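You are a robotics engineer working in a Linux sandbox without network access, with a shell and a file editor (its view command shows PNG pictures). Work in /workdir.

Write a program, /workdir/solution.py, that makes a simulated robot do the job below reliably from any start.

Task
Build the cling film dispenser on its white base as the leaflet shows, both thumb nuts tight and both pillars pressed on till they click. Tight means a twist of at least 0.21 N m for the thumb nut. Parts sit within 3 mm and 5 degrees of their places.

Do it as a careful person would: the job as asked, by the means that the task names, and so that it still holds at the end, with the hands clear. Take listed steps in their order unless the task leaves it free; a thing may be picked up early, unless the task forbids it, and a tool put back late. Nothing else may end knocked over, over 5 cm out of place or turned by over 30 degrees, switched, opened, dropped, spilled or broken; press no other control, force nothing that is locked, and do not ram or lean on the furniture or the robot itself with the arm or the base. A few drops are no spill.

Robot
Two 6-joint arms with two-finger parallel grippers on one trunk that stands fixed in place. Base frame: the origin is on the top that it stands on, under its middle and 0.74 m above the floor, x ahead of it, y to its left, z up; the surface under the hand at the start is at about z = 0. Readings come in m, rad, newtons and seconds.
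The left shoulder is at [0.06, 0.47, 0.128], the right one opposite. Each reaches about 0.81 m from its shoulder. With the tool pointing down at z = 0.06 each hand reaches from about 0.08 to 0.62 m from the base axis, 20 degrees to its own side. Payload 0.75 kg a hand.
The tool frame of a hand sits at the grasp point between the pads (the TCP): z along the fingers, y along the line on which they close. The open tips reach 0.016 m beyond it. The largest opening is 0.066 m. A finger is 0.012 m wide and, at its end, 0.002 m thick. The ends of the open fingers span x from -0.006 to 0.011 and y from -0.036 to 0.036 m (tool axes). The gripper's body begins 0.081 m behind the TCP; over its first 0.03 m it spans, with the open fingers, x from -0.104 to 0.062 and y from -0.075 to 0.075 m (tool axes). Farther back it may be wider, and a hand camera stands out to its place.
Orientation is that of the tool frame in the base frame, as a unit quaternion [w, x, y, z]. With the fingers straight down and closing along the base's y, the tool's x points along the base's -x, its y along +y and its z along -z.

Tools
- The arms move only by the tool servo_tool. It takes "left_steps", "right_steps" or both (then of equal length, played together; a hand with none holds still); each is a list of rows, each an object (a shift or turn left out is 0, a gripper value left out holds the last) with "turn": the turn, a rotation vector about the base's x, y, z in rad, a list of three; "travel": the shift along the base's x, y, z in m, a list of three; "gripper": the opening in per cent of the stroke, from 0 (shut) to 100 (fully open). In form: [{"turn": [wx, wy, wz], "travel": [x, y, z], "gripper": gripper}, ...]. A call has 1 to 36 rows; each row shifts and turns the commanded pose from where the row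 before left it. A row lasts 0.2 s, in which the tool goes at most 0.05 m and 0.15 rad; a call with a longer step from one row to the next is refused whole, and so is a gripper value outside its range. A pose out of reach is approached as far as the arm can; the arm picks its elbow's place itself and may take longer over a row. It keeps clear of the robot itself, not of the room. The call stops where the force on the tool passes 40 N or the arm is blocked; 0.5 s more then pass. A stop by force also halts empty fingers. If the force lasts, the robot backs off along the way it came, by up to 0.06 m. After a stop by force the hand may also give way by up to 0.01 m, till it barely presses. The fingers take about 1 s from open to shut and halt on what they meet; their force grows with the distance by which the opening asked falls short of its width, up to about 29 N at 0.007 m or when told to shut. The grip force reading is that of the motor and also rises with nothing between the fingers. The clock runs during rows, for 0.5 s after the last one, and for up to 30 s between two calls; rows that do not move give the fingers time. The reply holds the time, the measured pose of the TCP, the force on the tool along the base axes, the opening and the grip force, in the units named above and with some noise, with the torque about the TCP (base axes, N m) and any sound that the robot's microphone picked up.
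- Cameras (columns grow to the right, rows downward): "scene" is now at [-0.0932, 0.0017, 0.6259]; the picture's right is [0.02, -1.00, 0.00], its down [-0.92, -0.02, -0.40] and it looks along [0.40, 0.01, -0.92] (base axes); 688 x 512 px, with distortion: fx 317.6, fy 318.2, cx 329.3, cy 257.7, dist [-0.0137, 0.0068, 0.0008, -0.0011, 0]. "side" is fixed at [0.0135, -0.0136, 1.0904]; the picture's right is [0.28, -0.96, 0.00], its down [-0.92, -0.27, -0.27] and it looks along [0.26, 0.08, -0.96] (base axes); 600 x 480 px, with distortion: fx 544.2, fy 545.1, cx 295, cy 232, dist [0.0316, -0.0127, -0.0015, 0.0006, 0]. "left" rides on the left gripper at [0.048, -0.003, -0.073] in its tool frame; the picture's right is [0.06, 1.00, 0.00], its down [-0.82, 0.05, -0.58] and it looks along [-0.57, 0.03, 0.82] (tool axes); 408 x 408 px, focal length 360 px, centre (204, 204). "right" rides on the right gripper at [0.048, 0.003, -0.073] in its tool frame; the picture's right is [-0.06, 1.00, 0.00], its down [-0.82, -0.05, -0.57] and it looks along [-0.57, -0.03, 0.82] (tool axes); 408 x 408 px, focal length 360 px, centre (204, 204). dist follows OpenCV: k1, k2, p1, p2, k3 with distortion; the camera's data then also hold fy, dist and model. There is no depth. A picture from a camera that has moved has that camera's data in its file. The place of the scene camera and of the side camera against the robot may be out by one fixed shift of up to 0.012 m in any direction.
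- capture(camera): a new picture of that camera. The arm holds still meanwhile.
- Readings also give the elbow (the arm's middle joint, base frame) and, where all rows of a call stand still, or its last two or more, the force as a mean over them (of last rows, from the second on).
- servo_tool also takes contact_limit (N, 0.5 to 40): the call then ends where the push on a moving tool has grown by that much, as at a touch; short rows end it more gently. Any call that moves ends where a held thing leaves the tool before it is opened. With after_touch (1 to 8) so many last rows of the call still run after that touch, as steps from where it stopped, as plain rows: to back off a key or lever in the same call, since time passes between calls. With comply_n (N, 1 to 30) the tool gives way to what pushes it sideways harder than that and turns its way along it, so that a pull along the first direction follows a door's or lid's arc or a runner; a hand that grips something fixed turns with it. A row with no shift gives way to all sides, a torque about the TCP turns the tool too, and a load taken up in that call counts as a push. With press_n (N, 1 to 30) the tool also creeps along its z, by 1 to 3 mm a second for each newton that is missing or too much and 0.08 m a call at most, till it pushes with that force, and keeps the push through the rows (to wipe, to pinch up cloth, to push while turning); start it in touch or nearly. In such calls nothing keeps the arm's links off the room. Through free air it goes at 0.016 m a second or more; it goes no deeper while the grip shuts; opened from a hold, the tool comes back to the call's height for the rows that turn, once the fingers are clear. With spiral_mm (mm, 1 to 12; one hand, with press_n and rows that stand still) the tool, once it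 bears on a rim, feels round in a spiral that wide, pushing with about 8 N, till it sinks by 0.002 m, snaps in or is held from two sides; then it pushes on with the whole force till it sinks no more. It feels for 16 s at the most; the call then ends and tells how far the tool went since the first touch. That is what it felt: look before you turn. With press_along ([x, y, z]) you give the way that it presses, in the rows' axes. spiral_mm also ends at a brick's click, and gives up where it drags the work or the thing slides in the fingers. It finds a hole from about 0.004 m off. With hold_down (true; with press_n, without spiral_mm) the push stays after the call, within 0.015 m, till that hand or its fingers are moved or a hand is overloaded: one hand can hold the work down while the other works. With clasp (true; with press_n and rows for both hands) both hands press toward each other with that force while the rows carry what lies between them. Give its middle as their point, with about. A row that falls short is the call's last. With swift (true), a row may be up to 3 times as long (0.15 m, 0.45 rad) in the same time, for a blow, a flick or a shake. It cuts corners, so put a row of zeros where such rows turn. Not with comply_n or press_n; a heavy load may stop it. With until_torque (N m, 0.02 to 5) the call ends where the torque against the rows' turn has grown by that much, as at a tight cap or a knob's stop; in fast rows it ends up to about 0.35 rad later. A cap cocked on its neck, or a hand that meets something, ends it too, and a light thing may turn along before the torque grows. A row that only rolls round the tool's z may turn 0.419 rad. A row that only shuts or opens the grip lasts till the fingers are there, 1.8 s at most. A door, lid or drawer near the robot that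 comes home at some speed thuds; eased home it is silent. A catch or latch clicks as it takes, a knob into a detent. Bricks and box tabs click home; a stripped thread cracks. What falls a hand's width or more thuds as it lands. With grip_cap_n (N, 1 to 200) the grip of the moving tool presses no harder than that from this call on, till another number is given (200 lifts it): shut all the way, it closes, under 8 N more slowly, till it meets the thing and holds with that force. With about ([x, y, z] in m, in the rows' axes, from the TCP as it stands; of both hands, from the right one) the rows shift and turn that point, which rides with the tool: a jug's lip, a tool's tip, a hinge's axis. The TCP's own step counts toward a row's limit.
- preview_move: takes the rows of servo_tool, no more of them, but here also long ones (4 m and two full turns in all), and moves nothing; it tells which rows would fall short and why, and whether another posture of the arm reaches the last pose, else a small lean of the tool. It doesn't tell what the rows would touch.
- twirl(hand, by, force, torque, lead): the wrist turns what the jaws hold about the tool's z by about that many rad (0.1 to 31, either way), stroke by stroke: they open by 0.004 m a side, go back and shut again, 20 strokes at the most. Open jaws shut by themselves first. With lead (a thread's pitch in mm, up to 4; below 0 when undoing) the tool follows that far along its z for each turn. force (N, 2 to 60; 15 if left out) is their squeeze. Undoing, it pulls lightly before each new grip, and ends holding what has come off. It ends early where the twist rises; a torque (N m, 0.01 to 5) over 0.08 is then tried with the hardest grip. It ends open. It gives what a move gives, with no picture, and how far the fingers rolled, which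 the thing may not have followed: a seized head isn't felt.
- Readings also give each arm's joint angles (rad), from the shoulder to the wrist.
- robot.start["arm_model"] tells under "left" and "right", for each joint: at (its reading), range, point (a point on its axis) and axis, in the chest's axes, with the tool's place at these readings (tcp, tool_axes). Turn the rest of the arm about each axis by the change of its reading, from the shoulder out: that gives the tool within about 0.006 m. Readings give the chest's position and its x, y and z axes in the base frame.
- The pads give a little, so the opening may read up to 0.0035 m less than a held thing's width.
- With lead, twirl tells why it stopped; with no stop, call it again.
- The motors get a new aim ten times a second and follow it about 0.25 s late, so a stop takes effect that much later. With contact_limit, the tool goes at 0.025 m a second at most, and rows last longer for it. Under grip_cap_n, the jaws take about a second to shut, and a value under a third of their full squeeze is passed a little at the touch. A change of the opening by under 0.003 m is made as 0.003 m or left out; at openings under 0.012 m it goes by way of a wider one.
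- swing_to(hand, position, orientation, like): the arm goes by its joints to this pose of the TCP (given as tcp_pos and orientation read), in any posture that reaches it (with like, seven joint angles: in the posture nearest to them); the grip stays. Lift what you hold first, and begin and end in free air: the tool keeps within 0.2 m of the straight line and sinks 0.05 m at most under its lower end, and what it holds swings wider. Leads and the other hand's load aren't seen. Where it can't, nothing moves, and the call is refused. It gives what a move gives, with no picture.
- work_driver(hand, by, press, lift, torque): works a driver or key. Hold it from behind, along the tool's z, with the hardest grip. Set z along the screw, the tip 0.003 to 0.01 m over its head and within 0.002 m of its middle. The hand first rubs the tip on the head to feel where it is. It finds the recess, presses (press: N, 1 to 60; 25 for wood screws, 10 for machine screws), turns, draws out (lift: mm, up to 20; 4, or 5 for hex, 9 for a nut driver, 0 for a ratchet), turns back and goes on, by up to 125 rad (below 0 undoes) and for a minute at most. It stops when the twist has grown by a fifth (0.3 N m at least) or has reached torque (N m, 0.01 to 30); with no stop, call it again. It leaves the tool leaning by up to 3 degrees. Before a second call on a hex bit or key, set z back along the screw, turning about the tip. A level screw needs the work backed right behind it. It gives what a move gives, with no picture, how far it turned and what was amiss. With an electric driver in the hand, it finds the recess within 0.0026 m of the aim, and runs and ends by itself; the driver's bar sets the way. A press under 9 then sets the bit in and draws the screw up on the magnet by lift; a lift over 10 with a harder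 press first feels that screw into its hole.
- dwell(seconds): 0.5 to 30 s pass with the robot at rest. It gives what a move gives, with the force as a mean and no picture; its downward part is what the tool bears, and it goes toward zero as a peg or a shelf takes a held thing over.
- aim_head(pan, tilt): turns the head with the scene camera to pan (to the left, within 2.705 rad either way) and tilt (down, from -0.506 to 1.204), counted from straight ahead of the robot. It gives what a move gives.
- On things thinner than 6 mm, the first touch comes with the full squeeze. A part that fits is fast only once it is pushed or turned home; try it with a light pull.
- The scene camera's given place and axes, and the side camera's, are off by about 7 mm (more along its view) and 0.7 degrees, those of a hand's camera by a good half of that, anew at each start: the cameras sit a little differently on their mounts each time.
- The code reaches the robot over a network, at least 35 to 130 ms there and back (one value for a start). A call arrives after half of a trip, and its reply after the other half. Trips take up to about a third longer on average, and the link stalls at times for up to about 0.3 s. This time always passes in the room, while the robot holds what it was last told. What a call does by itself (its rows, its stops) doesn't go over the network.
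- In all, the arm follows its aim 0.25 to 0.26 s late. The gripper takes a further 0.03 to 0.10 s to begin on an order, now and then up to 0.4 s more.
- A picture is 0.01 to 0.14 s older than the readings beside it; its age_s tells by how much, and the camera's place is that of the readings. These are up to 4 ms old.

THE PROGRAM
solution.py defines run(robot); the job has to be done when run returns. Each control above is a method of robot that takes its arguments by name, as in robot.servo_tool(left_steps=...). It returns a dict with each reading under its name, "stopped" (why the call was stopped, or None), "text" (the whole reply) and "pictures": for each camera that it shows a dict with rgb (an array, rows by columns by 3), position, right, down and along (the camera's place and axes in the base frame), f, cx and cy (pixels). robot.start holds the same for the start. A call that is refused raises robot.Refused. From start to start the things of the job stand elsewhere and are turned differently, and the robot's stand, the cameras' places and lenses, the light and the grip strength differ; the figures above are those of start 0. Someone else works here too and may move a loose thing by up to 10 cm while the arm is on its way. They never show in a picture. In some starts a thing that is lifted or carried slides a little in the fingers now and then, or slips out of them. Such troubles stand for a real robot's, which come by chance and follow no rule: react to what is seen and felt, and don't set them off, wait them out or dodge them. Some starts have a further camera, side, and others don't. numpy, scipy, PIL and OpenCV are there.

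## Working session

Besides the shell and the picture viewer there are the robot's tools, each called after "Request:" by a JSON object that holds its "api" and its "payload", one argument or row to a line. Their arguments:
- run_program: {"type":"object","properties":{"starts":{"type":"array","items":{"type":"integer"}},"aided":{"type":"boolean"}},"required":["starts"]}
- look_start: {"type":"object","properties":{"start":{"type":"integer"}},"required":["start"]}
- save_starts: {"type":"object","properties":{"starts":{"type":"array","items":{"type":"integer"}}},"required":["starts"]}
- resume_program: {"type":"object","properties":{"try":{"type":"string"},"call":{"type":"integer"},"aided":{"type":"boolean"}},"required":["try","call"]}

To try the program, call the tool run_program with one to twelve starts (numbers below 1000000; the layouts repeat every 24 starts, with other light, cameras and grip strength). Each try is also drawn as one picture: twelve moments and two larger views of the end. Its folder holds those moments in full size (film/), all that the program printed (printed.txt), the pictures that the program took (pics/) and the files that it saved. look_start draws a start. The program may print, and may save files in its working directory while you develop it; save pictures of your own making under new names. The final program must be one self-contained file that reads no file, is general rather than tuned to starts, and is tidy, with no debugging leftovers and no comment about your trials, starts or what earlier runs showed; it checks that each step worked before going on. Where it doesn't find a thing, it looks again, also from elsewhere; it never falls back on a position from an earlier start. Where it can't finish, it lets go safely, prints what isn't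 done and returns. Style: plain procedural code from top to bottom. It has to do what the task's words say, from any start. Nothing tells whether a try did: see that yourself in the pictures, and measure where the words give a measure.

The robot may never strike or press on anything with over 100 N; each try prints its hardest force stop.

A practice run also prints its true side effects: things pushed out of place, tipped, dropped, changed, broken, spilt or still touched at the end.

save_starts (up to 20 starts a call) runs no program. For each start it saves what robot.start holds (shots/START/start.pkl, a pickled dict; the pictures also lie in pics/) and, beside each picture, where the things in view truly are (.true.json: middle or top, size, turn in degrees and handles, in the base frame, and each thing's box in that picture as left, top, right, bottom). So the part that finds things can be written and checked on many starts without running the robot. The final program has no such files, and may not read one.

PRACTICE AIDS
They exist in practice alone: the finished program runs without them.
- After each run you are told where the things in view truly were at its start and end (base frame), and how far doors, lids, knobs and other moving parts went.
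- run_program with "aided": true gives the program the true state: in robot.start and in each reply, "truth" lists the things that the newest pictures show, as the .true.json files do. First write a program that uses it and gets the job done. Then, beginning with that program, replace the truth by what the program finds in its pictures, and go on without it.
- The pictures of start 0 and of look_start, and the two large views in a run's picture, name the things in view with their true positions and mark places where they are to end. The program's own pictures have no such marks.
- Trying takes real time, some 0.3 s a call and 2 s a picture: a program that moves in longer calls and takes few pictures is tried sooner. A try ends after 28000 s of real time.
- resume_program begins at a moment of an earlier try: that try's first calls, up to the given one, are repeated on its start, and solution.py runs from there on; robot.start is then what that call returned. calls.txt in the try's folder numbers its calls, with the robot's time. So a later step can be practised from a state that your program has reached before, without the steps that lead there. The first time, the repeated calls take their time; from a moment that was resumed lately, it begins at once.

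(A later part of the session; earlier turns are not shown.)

```bash
cd /workdir && cat src/g_plan.py src/h_work.py src/i_main.py
```

```text
# ---------------------------------------------------------------- choosing grips

LYING = ('rod', 'roller', 'film')
THICKNESS = {'bracket': 6, 'nut': 29, 'pillar': 20, 'ring': 26, 'rod': 13, 'roller': 24, 'film': 60}
RING_WALL = 10
# Where the pads may meet each thing (mm) and at what cost; the dear ones are for a thing that is off its holder.
PAD_POINTS = {'bracket': {(0, 0, 66): 0}, 'nut': {(0, 0, 15): 0}, 'pillar': {(0, 0, 30): 0},
              'ring': {(-64, 0, 5): 0, (64, 0, 5): 3, (-64, 0, 12): 20, (64, 0, 12): 23,
                       (0, -45, 12): 40, (0, 45, 12): 40},
              'rod': {(0, 0, 0): 0, (-25, 0, 0): 3, (0, 0, 5): 20}, 'roller': {(0, 0, 0): 0}, 'film': {(0, 0, -2): 0}}
# The leans of the hand (degrees) that leave each thing in the camera's view.
LEANS = {'bracket': (0, -10, 10, -20, 20, -28, 28), 'nut': (0, -12, 12, -24, 24), 'pillar': (0, -12, 12, -24, 24),
         'ring': (-8, 8, -16, 16, -24, 24), **dict.fromkeys(LYING, (0, -10, -20, -28))}
# For a thing that has tipped over: where the pads meet it as it lies, and the turns and leans of the hand.
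TIPPED_HOLDS = {'bracket': ((0, -2.7, 55), [(yaw, lean) for yaw in (0, 180) for lean in LEANS['bracket']]),
                'pillar': ((0, -5, 14), [(-90, 32), (-90, 40), (90, -32), (90, -38)])}
# The stages in which a bracket is rolled from its wall onto its foot: opening (mm), its turn and the hand's (degrees).
ROLL_STAGES = ((0, 13, 13), (0, 27, 27), (0, 40, 40), (16, 47, 40), (28, 58, 28), (40, 68, 15))
POLE_DISTANCE = 0.11


def grips(thing):
    """Ways to hold a thing: the tool's pose in the thing's frame, and the cost of that hold."""
    kind = thing['kind']
    if tipped(thing):
        point, turns = TIPPED_HOLDS[kind]
        return [(inv(TIPPED[kind]) @ flat(*np.array(point) * MM, yaw * DEG) @ pointing((0, 0, 0), 0, (0, lean * DEG, 0))
                 @ inv(PADS), 0) for yaw, lean in turns]
    return [(pointing(np.array(point) * MM, yaw, (0, lean * DEG, 0)) @ inv(PADS), cost)
            for point, cost in PAD_POINTS[kind].items()
            for yaw in ((0, np.pi) if kind == 'bracket' else (0,)) for lean in LEANS[kind]]


def symmetries(kind):
    """Turns that leave a thing looking the same."""
    if kind in LYING:
        return [flat(0, 0, 0, yaw) @ pose(axes=rot((roll * DEG, 0, 0)))
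                for yaw in (0, np.pi) for roll in (0, -10, 10, -20, 20)]
    return [flat(0, 0, 0, yaw * DEG) for yaw in range(0, 360, {'bracket': 360, 'ring': 180}.get(kind, 15))]


def upright(thing):
    """The thing's pose with any turn about a lying thing's own axis taken out."""
    T = thing['T']
    if thing['kind'] in LYING:
        return flat(*T[:3, 3], yaw_of(T)) @ pose(axes=rot((0, -np.arcsin(T[2, 0]), 0)))
    return T


def hand_points(opening):
    """Points on the fingers, the camera and the gripper's body, in the tool's frame."""
    points = []
    for finger in finger_shape(opening):
        tip, root = finger['points'][:4], finger['points'][[6, 7, 4, 5]]
        sections = np.linspace(tip, root, 13)
        points.append(np.linspace(sections[:, :2], sections[:, 2:], 5).reshape(-1, 3))
    points.append(np.array(block(np.linspace(-104, 62, 15), np.linspace(-75, 75, 13), (-78, -125))) * MM)
    points.append(np.array(block((30, 48, 66), (-22, -7, 7, 22), (-58,))) * MM)
    points.append(np.array(block((-24, 0, 24), np.linspace(-1, 1, 9) * (opening / MM / 2 + 28), (-60,))) * MM)
    return np.vstack(points)


def clearance(points, obstacles):
    least = 3 * points[:, 2].min()
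    low, high = points.min(0) - 0.02, points.max(0) + 0.02
    for piece in obstacles:
        if piece['planes'] is not None and ((piece['points'].max(0) > low) & (piece['points'].min(0) < high)).all():
            least = min(least, (points @ piece['planes'][:, :3].T + piece['planes'][:, 3]).max(1).min())
    return least


def awkwardness(arm, T, points, obstacles):
    """How bad a pose is for the tool that comes down on it; infinite if it won't do."""
    wrist = wrist_offset(arm, raised(T, 0.035))
    stretch, links = norm(wrist), arm['points'][1][:2] + np.linspace(0, 1, 20)[:, None] * wrist[:2]
    tilt = np.arccos(np.clip(-T[2, 2], -1, 1))
    fits = tilt < 1.05 and stretch < 0.592 and np.linalg.norm(links, axis=1).min() > POLE_DISTANCE
    q = solve(arm, T) if fits else None
    if q is None or abs(q[5]) > 2.85:
        return np.inf
    stages = (T, raised(T, 0.02), raised(T, 0.06), backed(T, 0.04))
    room = min(clearance(apply(stage, points), obstacles) for stage in stages)
    if room < 0.5 * MM:
        return np.inf
    column = np.linalg.norm(apply(T, points)[:, :2] - links[0], axis=1).min()
    return ((tilt / 0.3) ** 2 + (max(0.0, stretch - 0.55) / 0.02) ** 2 + 0.15 * q[5] ** 2
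            + 6 * max(0.0, 1 - room / 0.012) ** 2 + (max(0.0, 0.12 - column) / 0.018) ** 2
            + 1.5 * sum(norm(gap(T, failed) / (1, 1, 1, 10, 10, 10)) < 0.015 for failed in arm['shunned']))


def open_for(kind, spare):
    return min(FULL_OPENING, (THICKNESS[kind] + 2 * spare) * MM)


def best_turn(arm, kind, T, grip, spare, obstacles):
    """The best of a thing's equal poses for this grip, and its cost."""
    points = hand_points(open_for(kind, spare))
    options = [(awkwardness(arm, T @ turn @ grip, points, obstacles), T @ turn) for turn in symmetries(kind)]
    return min(options, key=lambda entry: entry[0])


def roll_stages(T, grip):
    """The tool's poses and openings that roll a bracket, lying on its wall at T, over its corner onto its foot."""
    floor, fingertip, stages = T @ inv(TIPPED['bracket']), np.array([0, -5.4, 45]) * MM, []
    for opening, turn, roll in ROLL_STAGES:
        inner = pose(rot((-turn * DEG, 0, 0)) @ fingertip, rot((-roll * DEG, 0, 0)))
        middle = pose((0, max(opening - 5.4, 0) / 2 * MM, 0) - fingertip)
        stages.append((floor @ inner @ middle @ TIPPED['bracket'] @ grip, opening * MM))
    return stages


def plan_carry(cell, arm, thing, goal):
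    """The easiest way for this arm to take a thing to the goal."""
    kind, obstacles = thing['kind'], around(cell, thing) + SHAPES['keep clear']
    plan = {'cost': np.inf}
    for grip, cost in grips(thing):
        if goal[2, 2] < 0.5:
            cost += max(awkwardness(arm, T, hand_points(opening), obstacles)
                        for T, opening in roll_stages(goal, grip)[3:])
        putting, end = best_turn(arm, kind, goal, grip, 2.5, obstacles)
        if cost + putting < plan['cost']:
            taking, start = best_turn(arm, kind, upright(thing), grip, 6, obstacles)
            if cost + putting + taking < plan['cost']:
                plan = {'cost': cost + putting + taking, 'arm': arm, 'thing': thing, 'grip': grip,
                        'start': start, 'end': end, 'relay': False}
    return plan


def is_free(cell, thing, T):
    """Whether the thing has room to stand there."""
    points = np.vstack([piece['points'] for piece in SHAPES[thing['kind']]])
    room = apply(T, block(*np.linspace(points.min(0), points.max(0), 12).T))
    room[:, 2] = np.clip(room[:, 2] - room[:, 2].min(), 9 * MM, 15 * MM) + room[:, 2].min()
    return clearance(room, around(cell, thing)) > 5 * MM


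def relay_spots(cell, kind):
    """Places on the base that both arms reach, the handiest first."""
    middle = -cell['base'][1, 3]
    if kind == 'bracket':
        spots = [(x, np.clip(middle, -0.09, 0.035)) for x in (0.02, -0.01)]
    else:
        spots = [(-0.1, np.clip(middle, -0.035, 0.035) if abs(middle) < 0.07 else np.sign(middle) * 0.105)]
        spots += [(x, np.clip(middle, -0.035, 0.035)) for x in (-0.1, -0.05, 0.0)]
    return [cell['base'] @ flat(*spot) for spot in spots]


def plan_righting(cell, thing):
    """The carry that stands a tipped thing up, or that lays a bracket where there is room to roll it over."""
    kind = thing['kind']
    here = flat(*thing['T'][:2, 3], BASE_TOP * over_base(cell, thing['T']), yaw_of(thing['T']))
    if kind == 'bracket':
        floors = [cell['base'] @ flat(0.02, y, 0, yaw) for y in (0, -0.05, 0.05) for yaw in np.arange(4) * np.pi / 2]
        goals = [T @ TIPPED[kind] for T in floors + [here]
                 if is_free(cell, thing, T) and is_free(cell, thing, T @ TIPPED[kind])]
    else:
        goals = [T for T in relay_spots(cell, kind) + [here] if is_free(cell, thing, T)]
    plans = [plan_carry(cell, arm, thing, goal) for goal in goals for arm in cell['arms'].values()]
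    return dict(min(plans, key=lambda plan: plan['cost'], default={'cost': np.inf}), relay=True)


def choose(cell, kind, seat):
    """The next carry: into the seat, or to a relay spot if no one arm does that well; None if there is none."""
    loose = [thing for thing in cell['things'] if thing['kind'] == kind and not thing.get('built')]
    begun = [thing for thing in loose if thing.get('seen') or over_base(cell, thing['T'])]

    def best(goals):
        plans = [plan_carry(cell, arm, thing, goal) for thing in begun or loose
                 for goal in goals(thing)[:1] for arm in cell['arms'].values()]
        return min(plans, key=lambda plan: plan['cost'] + 4 * plan.get('thing', {}).get('doubt', 0),
                   default={'cost': np.inf})

    fallen = [thing for thing in loose if tipped(thing)]
    plan = plan_righting(cell, fallen[0]) if fallen else best(lambda thing: [seat])
    if not REST_HEIGHT[kind] and not fallen and (plan['cost'] == np.inf or (plan['cost'] > 9 and not begun)):
        relay = best(lambda thing: [spot for spot in relay_spots(cell, kind) if is_free(cell, thing, spot)])
        if relay['cost'] + 5 < plan['cost']:
            plan = dict(relay, relay=True)
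    return plan if plan['cost'] < np.inf else None


# ---------------------------------------------------------------- taking and putting

# Heights over the seat, in mm: where a thing first touches, how far it is fed, and under which it counts as down.
DESCENT = {'bracket': (21.2, -3, 2), 'nut': (15.2, 8.5, 11), 'pillar': (13.7, -3, 5), 'ring': (13, -3, 2),
           'rod': (17.5, -3, 8), 'roller': (28, -3, 8), 'film': (10, -3, 2), 'relay': (0, -3, 2)}


def holding(arm):
    if arm['held'] is None:
        return False
    kind, width = arm['held']['kind'], arm['width'] / MM
    return -3.7 < width - THICKNESS[kind] < 3 or (kind == 'ring' and abs(width - RING_WALL) < 3)


def rise(arm, height):
    """Goes up that far, or as far as the arm reaches; an empty hand backs off along its fingers."""
    for share in (1, 0.8, 0.6, 0.4):
        goal = raised(tool(arm), share * height) if arm['held'] else backed(tool(arm), share * height)
        if norm(wrist_offset(arm, goal)) < 0.598:
            return move(arm, goal, 0.05)
    return False


def let_go(arm, spare=2.5):
    """Slackens the arm and opens the fingers a little."""
    thing, here = arm['held'], tool(arm)
    play(arm, [aim_for(arm, arm['q'], 0)] * 2)
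    set_fingers(arm, open_for(thing['kind'], spare))
    thing['T'], arm['held'] = here @ arm['grasp'], None


def withdraw(arm):
    rise(arm, 0.06)
    set_fingers(arm, FULL_OPENING)


def hover(arm, T):
    """Brings the open hand over this pose, or as near to there as it reaches."""
    above = backed(T, 0.05) if T[2, 2] < -0.86 else T @ pose((0, 0, -0.06))
    wrist = wrist_offset(arm, above)
    above[:2, 3] -= 1.2 * wrist[:2] * max(0.0, 1 - 0.59 / norm(wrist))
    return travel(arm, above, FULL_OPENING)


def approach(cell, arm, thing, grip):
    """Measures the thing from right above its grip; a lying thing is first seen from nearer its end."""
    along = across = 8 * MM
    if thing['kind'] in LYING:
        if not hover(arm, upright(thing) @ pointing((0.03, 0, 0.05))) or not locate(cell, arm, thing, along, across):
            return False
        along, across = 0.5 * MM, 3 * MM
    for _ in range(3):
        before = thing['T'] @ grip
        if not hover(arm, before) or not locate(cell, arm, thing, along, across):
            return False
        if norm(gap(thing['T'] @ grip, before)[:3]) < 4 * MM:
            break
        along, across = min(along, 3 * MM), 3 * MM
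    return True


def take(cell, arm, thing, grip):
    """Finds the thing under the hand, grips it and lifts it; false if it isn't held then."""
    if not approach(cell, arm, thing, grip):
        cell['misses'].append(dict(thing))
        return False
    kind, goal = thing['kind'], thing['T'] @ grip
    built = solids(other for other in cell['things'] if other.get('built'))
    if clearance(apply(goal, hand_points(open_for(kind, 6))), built) < -1.5 * MM:
        print('NO ROOM')  # DEV
        thing['seen'] = True
        return False
    top = max(piece['points'][:, 2].max() for piece in solids([thing]))
    if not set_fingers(arm, open_for(kind, 6)) or not move(arm, backed(goal, min(0.035, top + 0.021 - goal[2, 3]))):
        return False
    leeway = (0.7 if kind == 'film' else 1.2) * MM
    settle(arm, backed(goal, tool(arm)[2, 3] - goal[2, 3]), leeway, 5 * MM, 1.2 * DEG, tries=4)
    if not move(arm, goal, 0.035, learn=0.3) or not settle(arm, goal, 0.8 * MM, 1.5 * MM, 1.0 * DEG):
        return False
    set_fingers(arm, (THICKNESS[kind] - 4.5) * MM if kind == 'film' else 0)
    slip = gap(inv(tool(arm)) @ goal @ PADS, PADS) * (1, 0, 1, 0, 1, 0)
    arm['held'], arm['grasp'] = thing, nudged(PADS, slip) @ inv(grip @ PADS)
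    print('  gripped', kind, 'w %.1f' % (arm['width'] * 1000), gap(tool(arm), goal)[:3] * 1000, gap(tool(arm), goal)[3:] / DEG)  # DEV
    if not holding(arm):
        let_go(arm, 6)
        return False
    note_grasp(cell, arm)
    return rise(arm, 0.045) and holding(arm)


def lower(arm, goal, start, end):
    """Feeds the held thing down in short stages, between two heights over its goal; gives the height where it rests."""
    for height in np.linspace(start, end, int((start - end) / (6 * MM)) + 2)[1:]:
        moved_on = move(arm, raised(goal, height), 0.016, learn=0)
        above = tool(arm)[2, 3] - goal[2, 3]
        print('   lower %.1f' % (height * 1000), gap(tool(arm), goal)[:3] * 1000, gap(tool(arm), goal)[3:] / DEG)  # DEV
        if not moved_on or above > height + 4 * MM:
            break
    return above


def line_up(cell, arm, seat, height, first_grasp):
    """Brings the held thing over its seat and measures both; false if it is lost, out of reach or has swung far."""
    for _ in range(3):
        before = seat @ inv(arm['grasp'])
        swung = norm(gap(arm['grasp'], first_grasp)[3:]) > 17 * DEG
        if swung or not travel(arm, raised(before, height)) or not holding(arm):
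            return False
        view = hand_view(arm)
        check_grasp(cell, arm, view)
        sight_base(cell, arm, view, solids(other for other in cell['things'] if other['kind'] != 'base'))
        if norm(gap(seat @ inv(arm['grasp']), before) / (1, 1, 2, 10, 10, 10)) < 3 * MM:
            break
    return True


def put(cell, arm, seat, descent):
    """Lowers the held thing into its seat, lifting it and aiming anew where it catches; true once it is down."""
    entry, depth, slack = np.array(descent) * MM
    kind, first_grasp, arm['clicked'] = arm['held']['kind'], arm['grasp'], False
    for attempt in range(6):
        if not line_up(cell, arm, seat, entry + 10 * MM, first_grasp):
            return False
        offset = 1.1 * MM * (attempt > 1) * (kind != 'film') * rot((0, 0, attempt * np.pi / 2))[:, 0]
        goal = pose(offset) @ seat @ inv(arm['grasp'])
        settle(arm, raised(goal, entry + 4 * MM), height=2 * MM, point=arm['grasp'][:3, 3])
        down = lower(arm, goal, entry + 4 * MM, depth) < slack
        if kind == 'pillar' and arm['clicked']:
            return True
        if down and holding(arm):
            made_out = check_grasp(cell, arm, hand_view(arm))
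            miss = gap(arm['held']['T'], seat)
            print('  at bottom', made_out, miss[:3] * 1000, miss[3:] / DEG)  # DEV
            centred = kind not in LYING or abs(miss[:3] @ seat[:3, 0]) < 1.3 * MM
            if kind in LYING and miss[2] > 3.5 * MM:
                # The end that stays up has caught on its bracket, so the next aim is shifted away from it.
                seat = seat @ pose((-3 * MM * np.clip(arm['held']['T'][2, 0] / (3.5 * DEG), -1, 1), 0, 0))
            elif (made_out and centred or attempt > 1) and miss[2] < slack + 2 * MM and norm(miss[3:5]) < 3.5 * DEG:
                return True
        move(arm, raised(goal, entry + 10 * MM), 0.03)
    return False


def roll_upright(arm, T):
    """Rolls the held bracket, which lies on its wall at T, onto its foot; the fingers ease it over as they open."""
    bracket = arm['held']
    for goal, opening in roll_stages(T, inv(arm['grasp'])):
        if not move(arm, goal, 0.03, opening, learn=0.3):
            let_go(arm)
            return
        print('   roll', gap(tool(arm), goal)[:3] * 1000, gap(tool(arm), goal)[3:] / DEG, arm['width'], len(CALLS))  # DEV
    arm['held'], bracket['T'] = None, T @ inv(TIPPED['bracket']) @ pose((0, 2.9 * MM, 0))


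def put_back(arm, origin):
    """Frees a hand: what it still holds is set down with the tool at the pose where it was gripped."""
    if holding(arm):
        travel(arm, raised(origin, 0.045))
        settle(arm, raised(origin, 0.035), 1 * MM, 3 * MM, 1 * DEG, tries=4)
        lower(arm, origin, 0.035, -3 * MM)
    let_go(arm)


# ---------------------------------------------------------------- fastening

FINGERTIP, SPIGOT_GRIP, SPIGOT_OPENING = np.array([4.5, 0, 16]) * MM, 47.5 * MM, 26 * MM
NUT_GRIP, NUT_OPENING, STROKE, FULL_TWIST, LEAST_TWIST = 27.5 * MM, 35 * MM, 0.55, 0.42, 0.3


def press(cell, arm, pillar, seat):
    """Holds a pillar by its spigot, fingertips at its shoulder, and pushes ever harder; true once it has clicked."""
    grip = pointing((0, 0, SPIGOT_GRIP)) @ pose(-FINGERTIP)
    goal = best_turn(arm, 'pillar', seat, grip, 3, around(cell, pillar))[1] @ grip
    if not travel(arm, raised(goal, 0.025), SPIGOT_OPENING):
        return False
    settle(arm, raised(goal, 0.02), 1.0 * MM, 5 * MM, 1.0 * DEG, tries=4)
    if not move(arm, goal, 0.035, learn=0.3):
        return False
    settle(arm, goal, 0.7 * MM, 1.2 * MM, 1.0 * DEG, FINGERTIP)
    set_fingers(arm, 0)
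    start = tool(arm)  # DEV
    print('  spigot w %.1f' % (arm['width'] * 1000), gap(start, goal)[:3] * 1000)  # DEV
    arm['clicked'], q, bend = False, arm['q'], -jacobian(arm, FINGERTIP)[2] / STIFFNESS
    for force in range(4, 35, 3):
        if arm['clicked'] or not 4 * MM < arm['width'] < 10 * MM:
            break
        if not play(arm, [aim_for(arm, q + force * bend, np.clip(force * bend / FRICTION, -1, 1))] * 3):
            break
        print('   press', gap(tool(arm), start)[:3] * 1000, arm['reply'][arm['side'] + '_wrist_force'], force)  # DEV
    play(arm, [aim_for(arm, arm['q'], 0)] * 2)
    set_fingers(arm, SPIGOT_OPENING)
    return arm['clicked']


def roll_wrist(arm, q, start, end, **options):
    """Turns the last joint alone, from one angle to another."""
    way = np.eye(6)[5] * np.sign(end - start)
    angles = np.linspace(start, end, int(abs(end - start) / 0.13) + 2)[1:]
    return play(arm, [aim_for(arm, np.r_[q[:5], angle], way) for angle in angles], **options)


def load_nut(arm, q, last):
    """Turns on in small steps, as far as the stroke goes; true once the wrist has felt the full twist."""
    angle, twists, step = arm['q'][5], [], 0.03 * arm['hand']
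    while (last - angle) / step > -4:
        roll_wrist(arm, q, angle, angle + step)
        angle += step
        twists.append(arm['reply'][arm['side'] + '_moment'][2])
        print('   load %.3f' % (angle - arm['q'][5]), arm['reply'][arm['side'] + '_moment'], arm['width'])  # DEV
        if twists[-1] > FULL_TWIST or sum(twist > LEAST_TWIST for twist in twists) > 6:
            return True
    return False


def tighten(arm, seat):
    """Screws the nut in this seat down stroke by stroke; true once it is tight."""
    middle = pointing(seat[:3, 3] + (0, 0, NUT_GRIP), yaw_of(seat) - np.sign(arm['points'][1][1]) * np.pi / 2)
    q = solve(arm, middle)
    if q is None or not travel(arm, raised(middle, 0.03), NUT_OPENING + 6 * MM):
        return False
    settle(arm, raised(middle, 0.025), 1.0 * MM, 5 * MM, 1.0 * DEG, tries=4)
    if not move(arm, middle, 0.035, learn=0.3):
        return False
    first, last = q[5] - STROKE * arm['hand'], q[5] + STROKE * arm['hand']
    for _ in range(50):
        path = [np.r_[arm['q'][:5], angle] for angle in np.linspace(arm['q'][5], first, 9)]
        follow(arm, path, NUT_OPENING, wait=True)
        settle(arm, tool(arm, np.r_[q[:5], arm['q'][5]]), 0.8 * MM, 2 * MM, 1.0 * DEG, tries=4)
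        set_fingers(arm, 0)
        if abs(arm['width'] / MM + 1 - THICKNESS['nut']) > 4:
            break
        here = arm['q']
        free = roll_wrist(arm, here, here[5], last, until_torque=0.12)
        print('   stroke', _, free, gap(tool(arm), middle)[:3] * 1000, '%.3f' % (last - arm['q'][5]), arm['reply'][arm['side'] + '_moment'], arm['width'])  # DEV
        if (not free or arm['reply'][arm['side'] + '_moment'][2] > 0.15) and load_nut(arm, here, last):
            play(arm, [aim_for(arm, arm['q'], 0)] * 2)
            set_fingers(arm, NUT_OPENING)
            move(arm, middle, learn=0)
            return True
    set_fingers(arm, NUT_OPENING)
    return False


# ---------------------------------------------------------------- the job

def job_steps():
    """The leaflet's steps in their order: name, kind of part, and its seat on the base."""
    def seat(x, y, z=0.0, yaw=0):
        return flat(x * MM, y * MM, z * MM, yaw * DEG)

    sides, ends = (('left', 1), ('right', -1)), (('far', 1), ('near', -1))
    steps = [(name + ' side bracket', 'bracket', seat(STUD[0], s * (WALL_Y + 3), 0, 90 - 90 * s)) for name, s in sides]
    steps += [(name + ' thumb nut', 'nut', seat(STUD[0], s * STUD[1], 6)) for name, s in sides]
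    steps += [(name + ' pillar', 'pillar', seat(PEG[0], s * PEG[1])) for name, s in sides]
    steps += [('cup ring', 'ring', seat(PEG[0], 0, 45, 90))]
    for kind in ('roller', 'rod'):
        steps += [(name + ' ' + kind, kind, seat(STUD[0] + s * SLOTS[kind], 0, 67, 90)) for name, s in ends]
    return steps + [('film roll', 'film', seat(STUD[0], 0, 103.3, 90))]


def set_up(cell):
    """Moves the hands out of the view, finds the base and the things, and calibrates both arms."""
    if not all(swing_aside(arm) for arm in cell['arms'].values()):
        return False
    for glance in GLANCES:
        picture = scene_picture(cell, glance)
        found = find_base(picture)
        if found:
            break
    else:
        return False
    cell['base'], cell['scene_error'], cell['balance'] = found
    leaflet = find_leaflet(scene_view(cell, picture), cell['base'])
    cell['things'] = [{'kind': 'robot', 'T': np.eye(4)}, {'kind': 'base', 'T': cell['base'], 'built': True},
                      {'kind': 'leaflet', 'T': leaflet}]
    survey(cell, COUNTS)
    return all(learn_arm(cell, arm) for arm in cell['arms'].values())


def carry(cell, plan):
    """Takes the thing to the plan's end and lets it go there; false if that failed."""
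    arm, thing = plan['arm'], plan['thing']
    thing['T'], thing['seen'] = plan['start'], False
    print('carry', arm['side'], thing['kind'], 'cost %.1f' % plan['cost'], 'relay' * plan['relay'], 'lean', (plan['grip'][0, 2] / DEG).round(), 'q', solve(arm, thing['T'] @ plan['grip']), solve(arm, plan['end'] @ plan['grip']), len(CALLS))  # DEV
    taken = take(cell, arm, thing, plan['grip'])
    origin = thing['T'] @ plan['grip']
    if taken and put(cell, arm, plan['end'], DESCENT['relay' if plan['relay'] else thing['kind']]):
        if tipped(thing):
            roll_upright(arm, plan['end'])
        else:
            let_go(arm)
            thing['T'] = plan['end']
        thing['seen'] = True
        return True
    print('CARRY FAILED', 'taken' * taken, 'holding' * holding(arm), len(CALLS))  # DEV
    arm['shunned'].append(plan['end' if taken else 'start'] @ plan['grip'])
    if arm['held']:
        put_back(arm, origin)
    return False


def fell_in(cell, plan):
    """Whether a thing that was lost right over its seat has dropped onto it."""
    arm, thing, seat = plan['arm'], plan['thing'], plan['end']
    if plan['relay'] or norm(gap(thing['T'], seat)[:2]) > 0.03 or not hover(arm, seat @ plan['grip']):
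        return False
    seated(cell, arm, thing, seat)
    print('FELL IN', thing['seen'], gap(thing['T'], seat)[:3] * 1000)  # DEV
    return thing['seen'] and norm(gap(thing['T'], seat)[:2]) < 3 * MM


def fasten(cell, carrier, thing, seat):
    """Tightens a nut or presses a pillar home, with the arm of that side; true once it is fast and down."""
    arm, is_nut = cell['arms']['left' if (inv(cell['base']) @ seat)[1, 3] > 0 else 'right'], thing['kind'] == 'nut'
    if arm is not carrier:
        park(carrier)
    for _ in range(3):
        fast = tighten(arm, seat) if is_nut else press(cell, arm, thing, seat)
        withdraw(arm)
        down = seated(cell, arm, thing, seat)
        thing['threaded'] = is_nut and (fast or (thing['seen'] and thing['T'][2, 3] < seat[2, 3] + 5 * MM))
        if (fast and down) or not thing['threaded']:
            break
    park(arm)
    return fast and down


def build(cell, kind, seat):
    """Gets one part into its seat, fastens it and checks it; tries again where that fails."""
    for _ in range(10):
        survey(cell, [kind])
        plan = choose(cell, kind, seat)
        if plan is None and missing(cell, kind):
            scout(cell, kind)
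            plan = choose(cell, kind, seat)
        if plan is None:
            print('NO PLAN')  # DEV
            cell['things'], cell['misses'] = [thing for thing in cell['things'] if not tipped(thing)], []
            continue
        arm, thing = plan['arm'], plan['thing']
        done = carry(cell, plan) and not plan['relay']
        withdraw(arm)
        done = done or fell_in(cell, plan)
        if kind in TIPPED and not thing['seen'] and not tipped(thing):
            look_again(cell, arm, thing)
        if done and (kind == 'nut' or (kind == 'pillar' and not arm['clicked'])):
            done = fasten(cell, arm, thing, seat)
        else:
            done = done and seated(cell, arm, thing, plan['end'])
            park(arm)
        if done:
            thing.update(T=seat, seen=True, built=True)
            return True
        print('NOT BUILT', 'relay' * plan['relay'], len(CALLS))  # DEV
        if thing.get('threaded'):
            break
    return False


def run(robot):
    robot = Spy(robot)  # DEV
    np.set_printoptions(linewidth=200, suppress=True, precision=2)  # DEV
    cell = {'robot': robot, 'arms': {side: make_arm(robot, side) for side in ('left', 'right')},
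            'head': robot.start['head pan, tilt'], 'glance': GLANCES[0], 'misses': []}
    steps = job_steps()
    ready = set_up(cell)
    while ready and steps and build(cell, steps[0][1], cell['base'] @ steps[0][2]):
        print('Done:', steps.pop(0)[0])
    print('Not done: ' + ', '.join(step[0] for step in steps) if steps else 'The dispenser is built.')
    return cell  # DEV


job = run  # DEV
def run(robot):  # DEV
    cell = None  # DEV
    try: cell = job(robot)  # DEV
    except Exception: print(traceback.format_exc())  # DEV
    dump(cell)  # DEV
```

```bash
cd /workdir && cat src/a_geom.py src/b_shapes.py src/c_vision.py
```

```text
"""Builds the cling film dispenser.

The head's camera finds the parts. Each arm is calibrated against the base with its hand's camera, which then measures
every part before it is gripped, while it is held and after it is let go.
"""
import cv2
import numpy as np
from scipy.spatial import ConvexHull
from scipy.spatial.transform import Rotation

MM = 0.001
DEG = np.pi / 180


# ---------------------------------------------------------------- poses

def rot(vector):
    return cv2.Rodrigues(np.asarray(vector, float))[0]


def rotvec(matrix):
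    return Rotation.from_matrix(matrix).as_rotvec()


def pose(position=(0, 0, 0), axes=np.eye(3)):
    T = np.eye(4)
    T[:3, :3], T[:3, 3] = axes, position
    return T


def flat(x, y, z=0.0, yaw=0.0):
    return pose((x, y, z), rot((0, 0, yaw)))


def inv(T):
    return pose(-T[:3, :3].T @ T[:3, 3], T[:3, :3].T)


def apply(T, points):
    return np.asarray(points, float) @ T[:3, :3].T + T[:3, 3]


def nudged(T, step):
    """T shifted by step[:3] and turned about its own origin by step[3:], in the outer axes."""
    return pose(T[:3, 3] + step[:3], rot(step[3:]) @ T[:3, :3])


def gap(goal, T):
    return np.r_[goal[:3, 3] - T[:3, 3], rotvec(goal[:3, :3] @ T[:3, :3].T)]


def raised(T, height):
    return pose(T[:3, 3] + (0, 0, height), T[:3, :3])


def backed(T, height):
    """A tool's pose raised by that height without any shift along the line on which its fingers close."""
    way = (0, 0, 1) - T[2, 1] * T[:3, 1]
    return pose(T[:3, 3] + height * way / way[2], T[:3, :3])


def yaw_of(T):
    return np.arctan2(T[1, 0], T[0, 0])


def wrap(angle):
    return (angle + np.pi) % (2 * np.pi) - np.pi


def norm(vector):
    return float(np.linalg.norm(vector))


# ---------------------------------------------------------------- shapes
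# A shape is a list of pieces: convex solids, and rims (closed lines drawn on a face).

def solid(points, colour):
    points = np.asarray(points, float) * MM
    planes = np.unique(np.round(ConvexHull(points).equations, 6), axis=0)
    return {'points': points, 'planes': planes, 'colour': colour}


def rim(points, colour):
    return {'points': np.asarray(points, float) * MM, 'planes': None, 'colour': colour}


def block(xs, ys, zs):
    return [(x, y, z) for x in xs for y in ys for z in zs]


def turned(profile, x=0.0, y=0.0, sides=24):
    """Points of an upright round body from (radius, height) pairs."""
    angles = np.arange(sides) * 2 * np.pi / sides
    return np.array([(x + r * np.cos(a), y + r * np.sin(a), z) for r, z in profile for a in angles])


def lying(profile, sides=24):
    """The same with its axis along x."""
    return turned(profile, sides=sides)[:, [2, 0, 1]]


def moved(shape, T):
    pieces = []
    for piece in shape:
        planes = None if piece['planes'] is None else piece['planes'] @ inv(T)
        pieces.append({'points': apply(T, piece['points']), 'planes': planes, 'colour': piece['colour']})
    return pieces


# The base's frame: middle of its top face, x away from the robot, y to the left. Sizes in mm.
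STUD, PEG, WALL_Y = (56.5, 138.0), (-67.1, 68.0), 90.0
SLOTS = {'roller': 21.1, 'rod': 53.1}


def base_shape():
    shape = [solid(block((-123.5, 123.5), (-164, 164), (-10.3, 0)), 'pale'),
             rim(turned([(31.05, 0)], PEG[0], sides=48), 'line')]
    for s in (-1, 1):
        for x, y in ((110.5, 60.15), (-107.5, 148.1)):
            shape.append(solid(turned([(5.7, 0), (5.7, 0.8), (3.4, 2)], x, s * y), 'grey'))
        for x in (STUD[0] - 45, STUD[0] + 45):
            shape.append(solid(turned([(2.9, 0), (2.9, 8.4), (1.5, 11)], x, s * STUD[1]), 'grey'))
        shape.append(solid(turned([(3.9, 0), (3.9, 20.4), (3.1, 21.2)], STUD[0], s * STUD[1]), 'grey'))
        shape.append(solid(turned([(4.9, 0), (4.9, 11.3), (3.5, 13.7)], PEG[0], s * PEG[1]), 'grey'))
    return shape


def bracket_shape():
    """Origin under the middle of the wall, x along the wall, y toward the foot."""
    wall = (-2.9, 3)
    shape = [solid(block((-60, 60), (-2.9, 62.8), (0, 5.4)), 'green'),
             solid(block((-65.6, 65.6), wall, (0, 63)), 'green')]
    cuts = [-65.6, -57.9, -48.3, -25.9, -16.3, 16.3, 25.9, 48.3, 57.9, 65.6]
    for a, b in zip(cuts[::2], cuts[1::2]):
        shape.append(solid(block((a, b), wall, (58, 73.4)) + block((a + 2, b - 2), wall, (76.9,)), 'green'))
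    return shape + [rim(turned([(r, 5.4)], x, 45), 'bore') for x, r in ((-45, 3.7), (0, 4.75), (45, 3.7))]


def ring_shape():
    """Origin in the middle of the underside, x through the ears."""
    shape = []
    for k in range(24):
        angles = (k + np.array([-0.05, 0.5, 1.05])) * np.pi / 12
        corners = [(r * np.cos(a), r * np.sin(a), z) for r in (40, 50) for a in angles for z in (0, 7.4)]
        shape.append(solid(corners, 'green'))
    for s in (-1, 1):
        shape.append(solid(block((45 * s, 81 * s), (-13, 13), (0, 7.4)), 'green'))
        shape.append(rim(turned([(4.7, 7.4)], PEG[1] * s), 'bore'))
    return shape


def nut_shape():
    ribs = [solid(turned([(2.4, 7.3), (2.4, 18.3)], x, y, 10), 'black') for x, y, _ in turned([(13, 0)], sides=8)]
    return [solid(turned([(14.45, 7), (14.45, 19)], sides=32), 'black'), rim(turned([(4.3, 19)]), 'hole')] + ribs


def finger_shape(width):
    tip = [(x, y, 16) for x in (-0.4, 9.5) for y in (0.1, 1.7)]
    root = [(20.1, 0.7, -41.1), (22.6, 25.7, -44), (-21.3, 5.9, -44), (-21.3, 25.7, -44)]
    return [solid([(x, s * (y + width / 2 / MM), z) for x, y, z in tip + root], 'dark') for s in (-1, 1)]


def fixtures_shape():
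    """The feet of the two arms and of the camera pole, in the robot's frame."""
    shape = [solid(turned([(52, 0), (52, 25)], sides=12), 'dark')]
    for y in (-470, 470):
        for radius, top in ((108, 20), (70, 160)):
            shape.append(solid(turned([(radius, 0), (radius, top)], 60, y, 12), 'dark'))
    return shape


SHAPES = {
    'base': base_shape(),
    'robot': fixtures_shape(),
    'bracket': bracket_shape(),
    'ring': ring_shape(),
    'nut': nut_shape(),
    'pillar': [solid(turned([(9.93, 0), (9.93, 45)]), 'orange'),
               solid(turned([(4, 44), (4, 55), (2.2, 58)]), 'orange')],
    'rod': [solid(lying([(6.4, -87.2), (6.4, 87.2)]), 'red')],
    'roller': [solid(lying([(12, -82), (12, 82)]), 'white')]
    + [solid(lying([(14, 82 * s), (17, 85.3 * s), (17, 87 * s)]), 'white') for s in (-1, 1)],
    'film': [solid(lying([(29.75, -75.3), (29.75, 75.3)], 48), 'white')],
    'keep clear': [solid(turned([(radius, 0), (radius, top)], x, y), 'dark')
                   for x, y, radius, top in ((0, 0, 34, 400), (60, -470, 112, 90), (60, 470, 112, 90))],
    'leaflet': [solid(block((0, 4), (-210, 210), (0,)) + block((130, 134), (-210, 210), (265,)), 'pale')],
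}


# ---------------------------------------------------------------- pictures

LIGHT, GRAZING = ('pale', 'white'), 0.12


def colour_score(rgb, colour):
    """How much a pixel looks like that colour; a rise of 1 is a clear contrast."""
    r, g, b = rgb[..., 0], rgb[..., 1], rgb[..., 2]
    total = r + g + b + 25
    if colour == 'green':
        return np.clip(((g - (r + b) / 2) / total - 0.01) / 0.11, 0, 1.1)
    if colour in ('orange', 'red'):
        return np.clip(((r - g) / total - 0.02) / 0.17, 0, 1.1 if colour == 'orange' else 2)
    if colour == 'pale':
        return (r - b) / total / 0.12 + np.log(total) / 1.5
    if colour == 'white':
        return np.log(np.minimum(r, b) + 10) / 0.35
    if colour == 'black':
        return -(rgb.max(-1) - rgb.min(-1)) / total / 0.1 - np.log(total) / 0.8
    if colour in ('bore', 'grey'):
        return -np.log(total) / 0.2 - 8 * colour_score(rgb, 'green')
    return -np.log(total) / 0.2


def colour_mask(rgb, colour):
    """The pixels of that colour in a picture that is balanced on the base's white."""
    r, g, b = rgb[..., 0], rgb[..., 1], rgb[..., 2]
    total = r + g + b + 25
    if colour == 'green':
        return (g - (r + b) / 2) / total > 0.065
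    if colour == 'orange':
        return ((r - g) / total > 0.115) & ((g - b) / total > 0.035)
    if colour == 'red':
        return ((r - g) / total > 0.11) & ((g - b) / total < 0.05)
    if colour == 'black':
        return (b < 125) & (np.abs(b - r) < 12 + 0.14 * b) & (np.abs(g - r) < 10 + 0.1 * b)
    return (np.minimum(r, b) > 115) & (np.abs(b - r) / total < 0.06)


def make_view(picture, T, balance=1.0):
    rgb = cv2.GaussianBlur(picture['rgb'].astype(np.float32), (0, 0), 0.7) * np.float32(balance)
    return {'rgb': rgb, 'T': T, 'focal': np.array([picture['f'], picture.get('fy', picture['f'])]),
            'centre': np.array([picture['cx'], picture['cy']]) - 0.5, 'dist': picture.get('dist'),
            'hidden': np.zeros(rgb.shape[:2], np.uint8)}


def stated_pose(picture):
    u, _, v = np.linalg.svd(np.array([picture['right'], picture['down'], picture['along']]).T)
    return pose(picture['position'], u @ v)


def project(view, points):
    p = (points - view['T'][:3, 3]) @ view['T'][:3, :3]
    xy = p[..., :2] / np.maximum(p[..., 2:], 0.005)
    if view['dist'] is not None:
        k1, k2, p1, p2 = view['dist'][:4]
        x, y = xy[..., 0], xy[..., 1]
        r2 = np.minimum(x * x + y * y, 3.0)
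        scale = 1 + k1 * r2 + k2 * r2 * r2
        xy = np.stack([x * scale + 2 * p1 * x * y + p2 * (r2 + 2 * x * x),
                       y * scale + p1 * (r2 + 2 * y * y) + 2 * p2 * x * y], -1)
    return xy * view['focal'] + view['centre']


def sample(image, pixels):
    pixels = pixels.astype(np.float32)
    return cv2.remap(image, pixels[..., 0], pixels[..., 1], cv2.INTER_LINEAR, borderMode=cv2.BORDER_REPLICATE)


def in_sight(view, pixels):
    height, width = view['hidden'].shape
    u, v = np.round(pixels[..., 0]).astype(int), np.round(pixels[..., 1]).astype(int)
    inside = (u >= 1) & (u < width - 1) & (v >= 1) & (v < height - 1)
    return inside & (view['hidden'][np.clip(v, 0, height - 1), np.clip(u, 0, width - 1)] == 0)


def silhouette(view, pieces, grow=0):
    image = np.zeros_like(view['hidden'])
    for piece in pieces:
        if piece['planes'] is not None:
            corners = np.clip(project(view, piece['points']), -4000, 4000)
            cv2.fillConvexPoly(image, cv2.convexHull(np.round(corners * 8).astype(np.int32)), 1, shift=3)
    return cv2.dilate(image, np.ones((2 * grow + 1,) * 2, np.uint8))


def ray_entry(planes, eye, rays):
    """Where each ray enters a convex solid, in ray lengths (infinite if it misses), and how steeply."""
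    slope = rays @ planes[:, :3].T
    reach = -(planes[:, :3] @ eye + planes[:, 3]) / np.where(slope == 0, 1e-12, slope)
    face = np.arange(len(rays)), np.where(slope < 0, reach, -np.inf).argmax(1)
    leave = np.where(slope >= 0, reach, np.inf).min(1)
    entry = np.where((reach[face] < leave) & (leave > 0), reach[face], np.inf)
    return entry, -slope[face] / np.linalg.norm(rays, axis=1)


def outline(view, shape, T, others=()):
    """Points on the shape's outline that stand out from what is behind: place, normal in the picture, colour."""
    points, normals, colours = [], [], []
    eye, axes = view['T'][:3, 3], view['T'][:3, :3]
    for piece in shape:
        world = apply(T, piece['points'])
        depth = (world - eye) @ axes[:, 2]
        if depth.max() < 0.02:
            continue
        pixels = project(view, world)
        a = cv2.convexHull(pixels.astype(np.float32), returnPoints=False)[:, 0]
        b = np.roll(a, -1)
        along = pixels[b] - pixels[a]
        length = np.linalg.norm(along, axis=1) * (np.minimum(depth[a], depth[b]) > 0.02) + 1e-9
        ends = np.cumsum(length)
        if ends[-1] < 6:
            continue
        spacing = 2.5 if piece['colour'] == 'bore' else 5
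        at = np.linspace(0, ends[-1], int(np.clip(ends[-1] / spacing, 12, 500)), endpoint=False) + 0.2
        edge = np.searchsorted(ends, at)
        share = 1 - (ends[edge] - at) / length[edge]
        share = share * depth[a[edge]] / (share * depth[a[edge]] + (1 - share) * depth[b[edge]])
        points.append(piece['points'][a[edge]] * (1 - share[:, None]) + piece['points'][b[edge]] * share[:, None])
        normals.append(np.c_[along[edge, 1], -along[edge, 0]] / length[edge, None])
        colours += [piece['colour']] * len(edge)
    if not points:
        return np.zeros((0, 3)), np.zeros((0, 2)), np.array([], str)
    points, normals, colours = np.vstack(points), np.vstack(normals), np.array(colours)
    keep = in_sight(view, project(view, apply(T, points)))
    points, normals, colours = points[keep], normals[keep], colours[keep]
    rays = apply(T, points) - eye
    outward = normals @ axes[:, :2].T * (rays @ axes[:, 2:]) * 1.2 / view['focal'][0]
    keep, blends, behind = np.ones(len(points), bool), np.zeros(len(points), bool), np.full(len(points), np.inf)
    for number, piece in enumerate(moved(shape, T) + list(others)):
        if piece['planes'] is not None:
            entry = ray_entry(piece['planes'], eye, rays + outward)[0]
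            alike = np.isin(colours, LIGHT) if piece['colour'] in LIGHT else colours == piece['colour']
            blends, behind = np.where(entry < behind, alike, blends), np.minimum(entry, behind)
            keep &= entry > (0.985 if number < len(shape) else 0.96)
            if number < len(shape) and piece['colour'] == 'green':
                # A glossy face that is seen edge-on mirrors the background, so its far edge can't be trusted.
                entry, steepness = ray_entry(piece['planes'], eye, rays - outward)
                keep &= np.isinf(entry) | (steepness > GRAZING)
    keep &= ~blends
    return points[keep], normals[keep], colours[keep]


def find_edges(view, pixels, normals, colours, span):
    """Along each normal, the offset of the best edge with the right colour inside, and how clear it is."""
    offsets = np.arange(-span - 2, span + 3, dtype=float)
    lines = pixels[:, None] + normals[:, None] * offsets[None, :, None]
    side = normals[:, None, ::-1] * (1, -1)
    rgb = sum(sample(view['rgb'], lines + k * side) for k in (-1, 0, 1)) / 3
    strength = np.linalg.norm(rgb[:, 3:-1] - rgb[:, 1:-3], axis=2)
    contrast = np.zeros_like(strength)
    for colour in set(colours):
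        rows = colours == colour
        score = colour_score(rgb[rows], colour)
        contrast[rows] = score[:, :-4] - score[:, 4:]
        if colour == 'line':
            contrast[rows] = score[:, 2:-2] - np.maximum(score[:, :-4], score[:, 4:])
            strength[rows] = 30 * np.maximum(score[:, 2:-2] - (score[:, :-4] + score[:, 4:]) / 2, 0)
    free = in_sight(view, lines)
    contrast = np.clip(contrast, 0, 1) * (free[:, :-4] & free[:, 4:])
    left, middle, right = strength[:, :-2], strength[:, 1:-1], strength[:, 2:]
    clear = np.minimum(middle / 14, 1) * contrast[:, 1:-1] * ((middle >= left) & (middle > right))
    best = np.argmax(clear * middle ** 0.3 / (1 + (offsets[3:-3] / span) ** 2), axis=1)
    pick = np.arange(len(best)), best
    bend = np.minimum(left[pick] - 2 * middle[pick] + right[pick], -1e-6)
    return offsets[3:-3][best] + np.clip(0.5 * (left[pick] - right[pick]) / bend, -0.5, 0.5), clear[pick]


def fit(view, shape, guess, sigma, others=(), span=12, start=None):
    """The pose near the guess at which the shape's outline lies on the picture's edges.

    Gives the pose, the share of the outline that was found, and the information matrix of the edges."""
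    T = guess if start is None else start
    prior = np.diag(1 / np.square(sigma)) if np.ndim(sigma) == 1 else np.linalg.inv(sigma)
    spans = [max(3, int(round(span * 0.7 ** k))) for k in range(12) if span * 0.7 ** k > 1.4]
    for width in spans:
        points, normals, colours = outline(view, shape, T, others)
        if len(points) < 10:
            return guess, 0.0, np.zeros((6, 6))
        pixels = project(view, apply(T, points))
        offset, clear = find_edges(view, pixels, normals, colours, width)
        edges = pixels + normals * offset[:, None]
        slopes = np.stack([np.sum((project(view, apply(nudged(T, 1e-5 * e), points)) - pixels) * normals, 1)
                           for e in np.eye(6)], 1) / 1e-5
        for scale in (0.7, 0.4, 0.25, 0.25):
            miss = np.sum((edges - project(view, apply(T, points))) * normals, 1)
            weight = clear ** 2 / (1 + (miss / (scale * width)) ** 2) ** 2 / max(1.0, width / 4) ** 2
            information = slopes.T @ (slopes * weight[:, None])
            T = nudged(T, np.linalg.solve(information + prior, slopes.T @ (weight * miss) + prior @ gap(guess, T)))
    view['last'] = (points, normals, colours, edges, clear, miss, T)  # DEV
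    return T, float(np.mean((clear > 0.3) & (np.abs(miss) < 1.3))), information


def search(view, shape, rests, inside, around, spots):
    """Slides the shape's silhouette over a colour map near each spot, in each pose it can rest in.

    Gives the best pose and its score: the share filled, less a part of what spills over the outline."""
    def slide(T, reach):
        pixels = project(view, apply(T, corners))
        x, y = np.clip(pixels.min(0) - 4, 0, 2000).astype(int)
        right, bottom = np.minimum(pixels.max(0) + 6, inside.shape[::-1]).astype(int)
        if min(right - x, bottom - y) < 12:
            return -1.0, T
        patch = dict(view, centre=view['centre'] - (x, y), hidden=view['hidden'][y:bottom, x:right])
        body = silhouette(patch, moved(shape, T))
        border = cv2.dilate(body, np.ones((7, 7), np.uint8)) - cv2.dilate(body, np.ones((3, 3), np.uint8))
        window = np.s_[y:bottom + 2 * reach, x:right + 2 * reach]
        filled, spilt = [cv2.matchTemplate(image[window], np.float32(stamp / (stamp.sum() + 1)), cv2.TM_CCORR)
                         for image, stamp in zip(padded[reach], (body, border))]
        score = filled - 0.6 * spilt
        _, best, _, at = cv2.minMaxLoc(score)
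        here = project(view, T[:3, 3])
        slopes = (project(view, T[:3, 3] + MM * np.eye(3)[:2]) - here).T / MM
        return best, nudged(T, np.r_[np.linalg.solve(slopes, np.subtract(at, reach)), np.zeros(4)])

    corners = np.vstack([piece['points'] for piece in shape])
    padded = {reach: [np.pad(np.float32(image), reach) for image in (inside, around)] for reach in (6, 32)}
    tries = []
    for spot in spots:
        u, v = np.round(project(view, np.r_[spot, rests[0][2, 3]])).astype(int)
        if u > -20 and v > -20 and (around[max(v - 32, 0):v + 32, max(u - 32, 0):u + 32] > 0).sum() > 25:
            tries += [slide(pose((*spot, 0)) @ rest, 32) for rest in rests]
    tries.sort(key=lambda entry: -entry[0])
    tries = [entry for entry in tries if min(norm(entry[1][:2, 3] - spot) for spot in spots) < 0.06]
    return max([slide(slide(T, 6)[1], 6) for _, T in tries[:8]], key=lambda entry: entry[0], default=(0.0, rests[0]))
```

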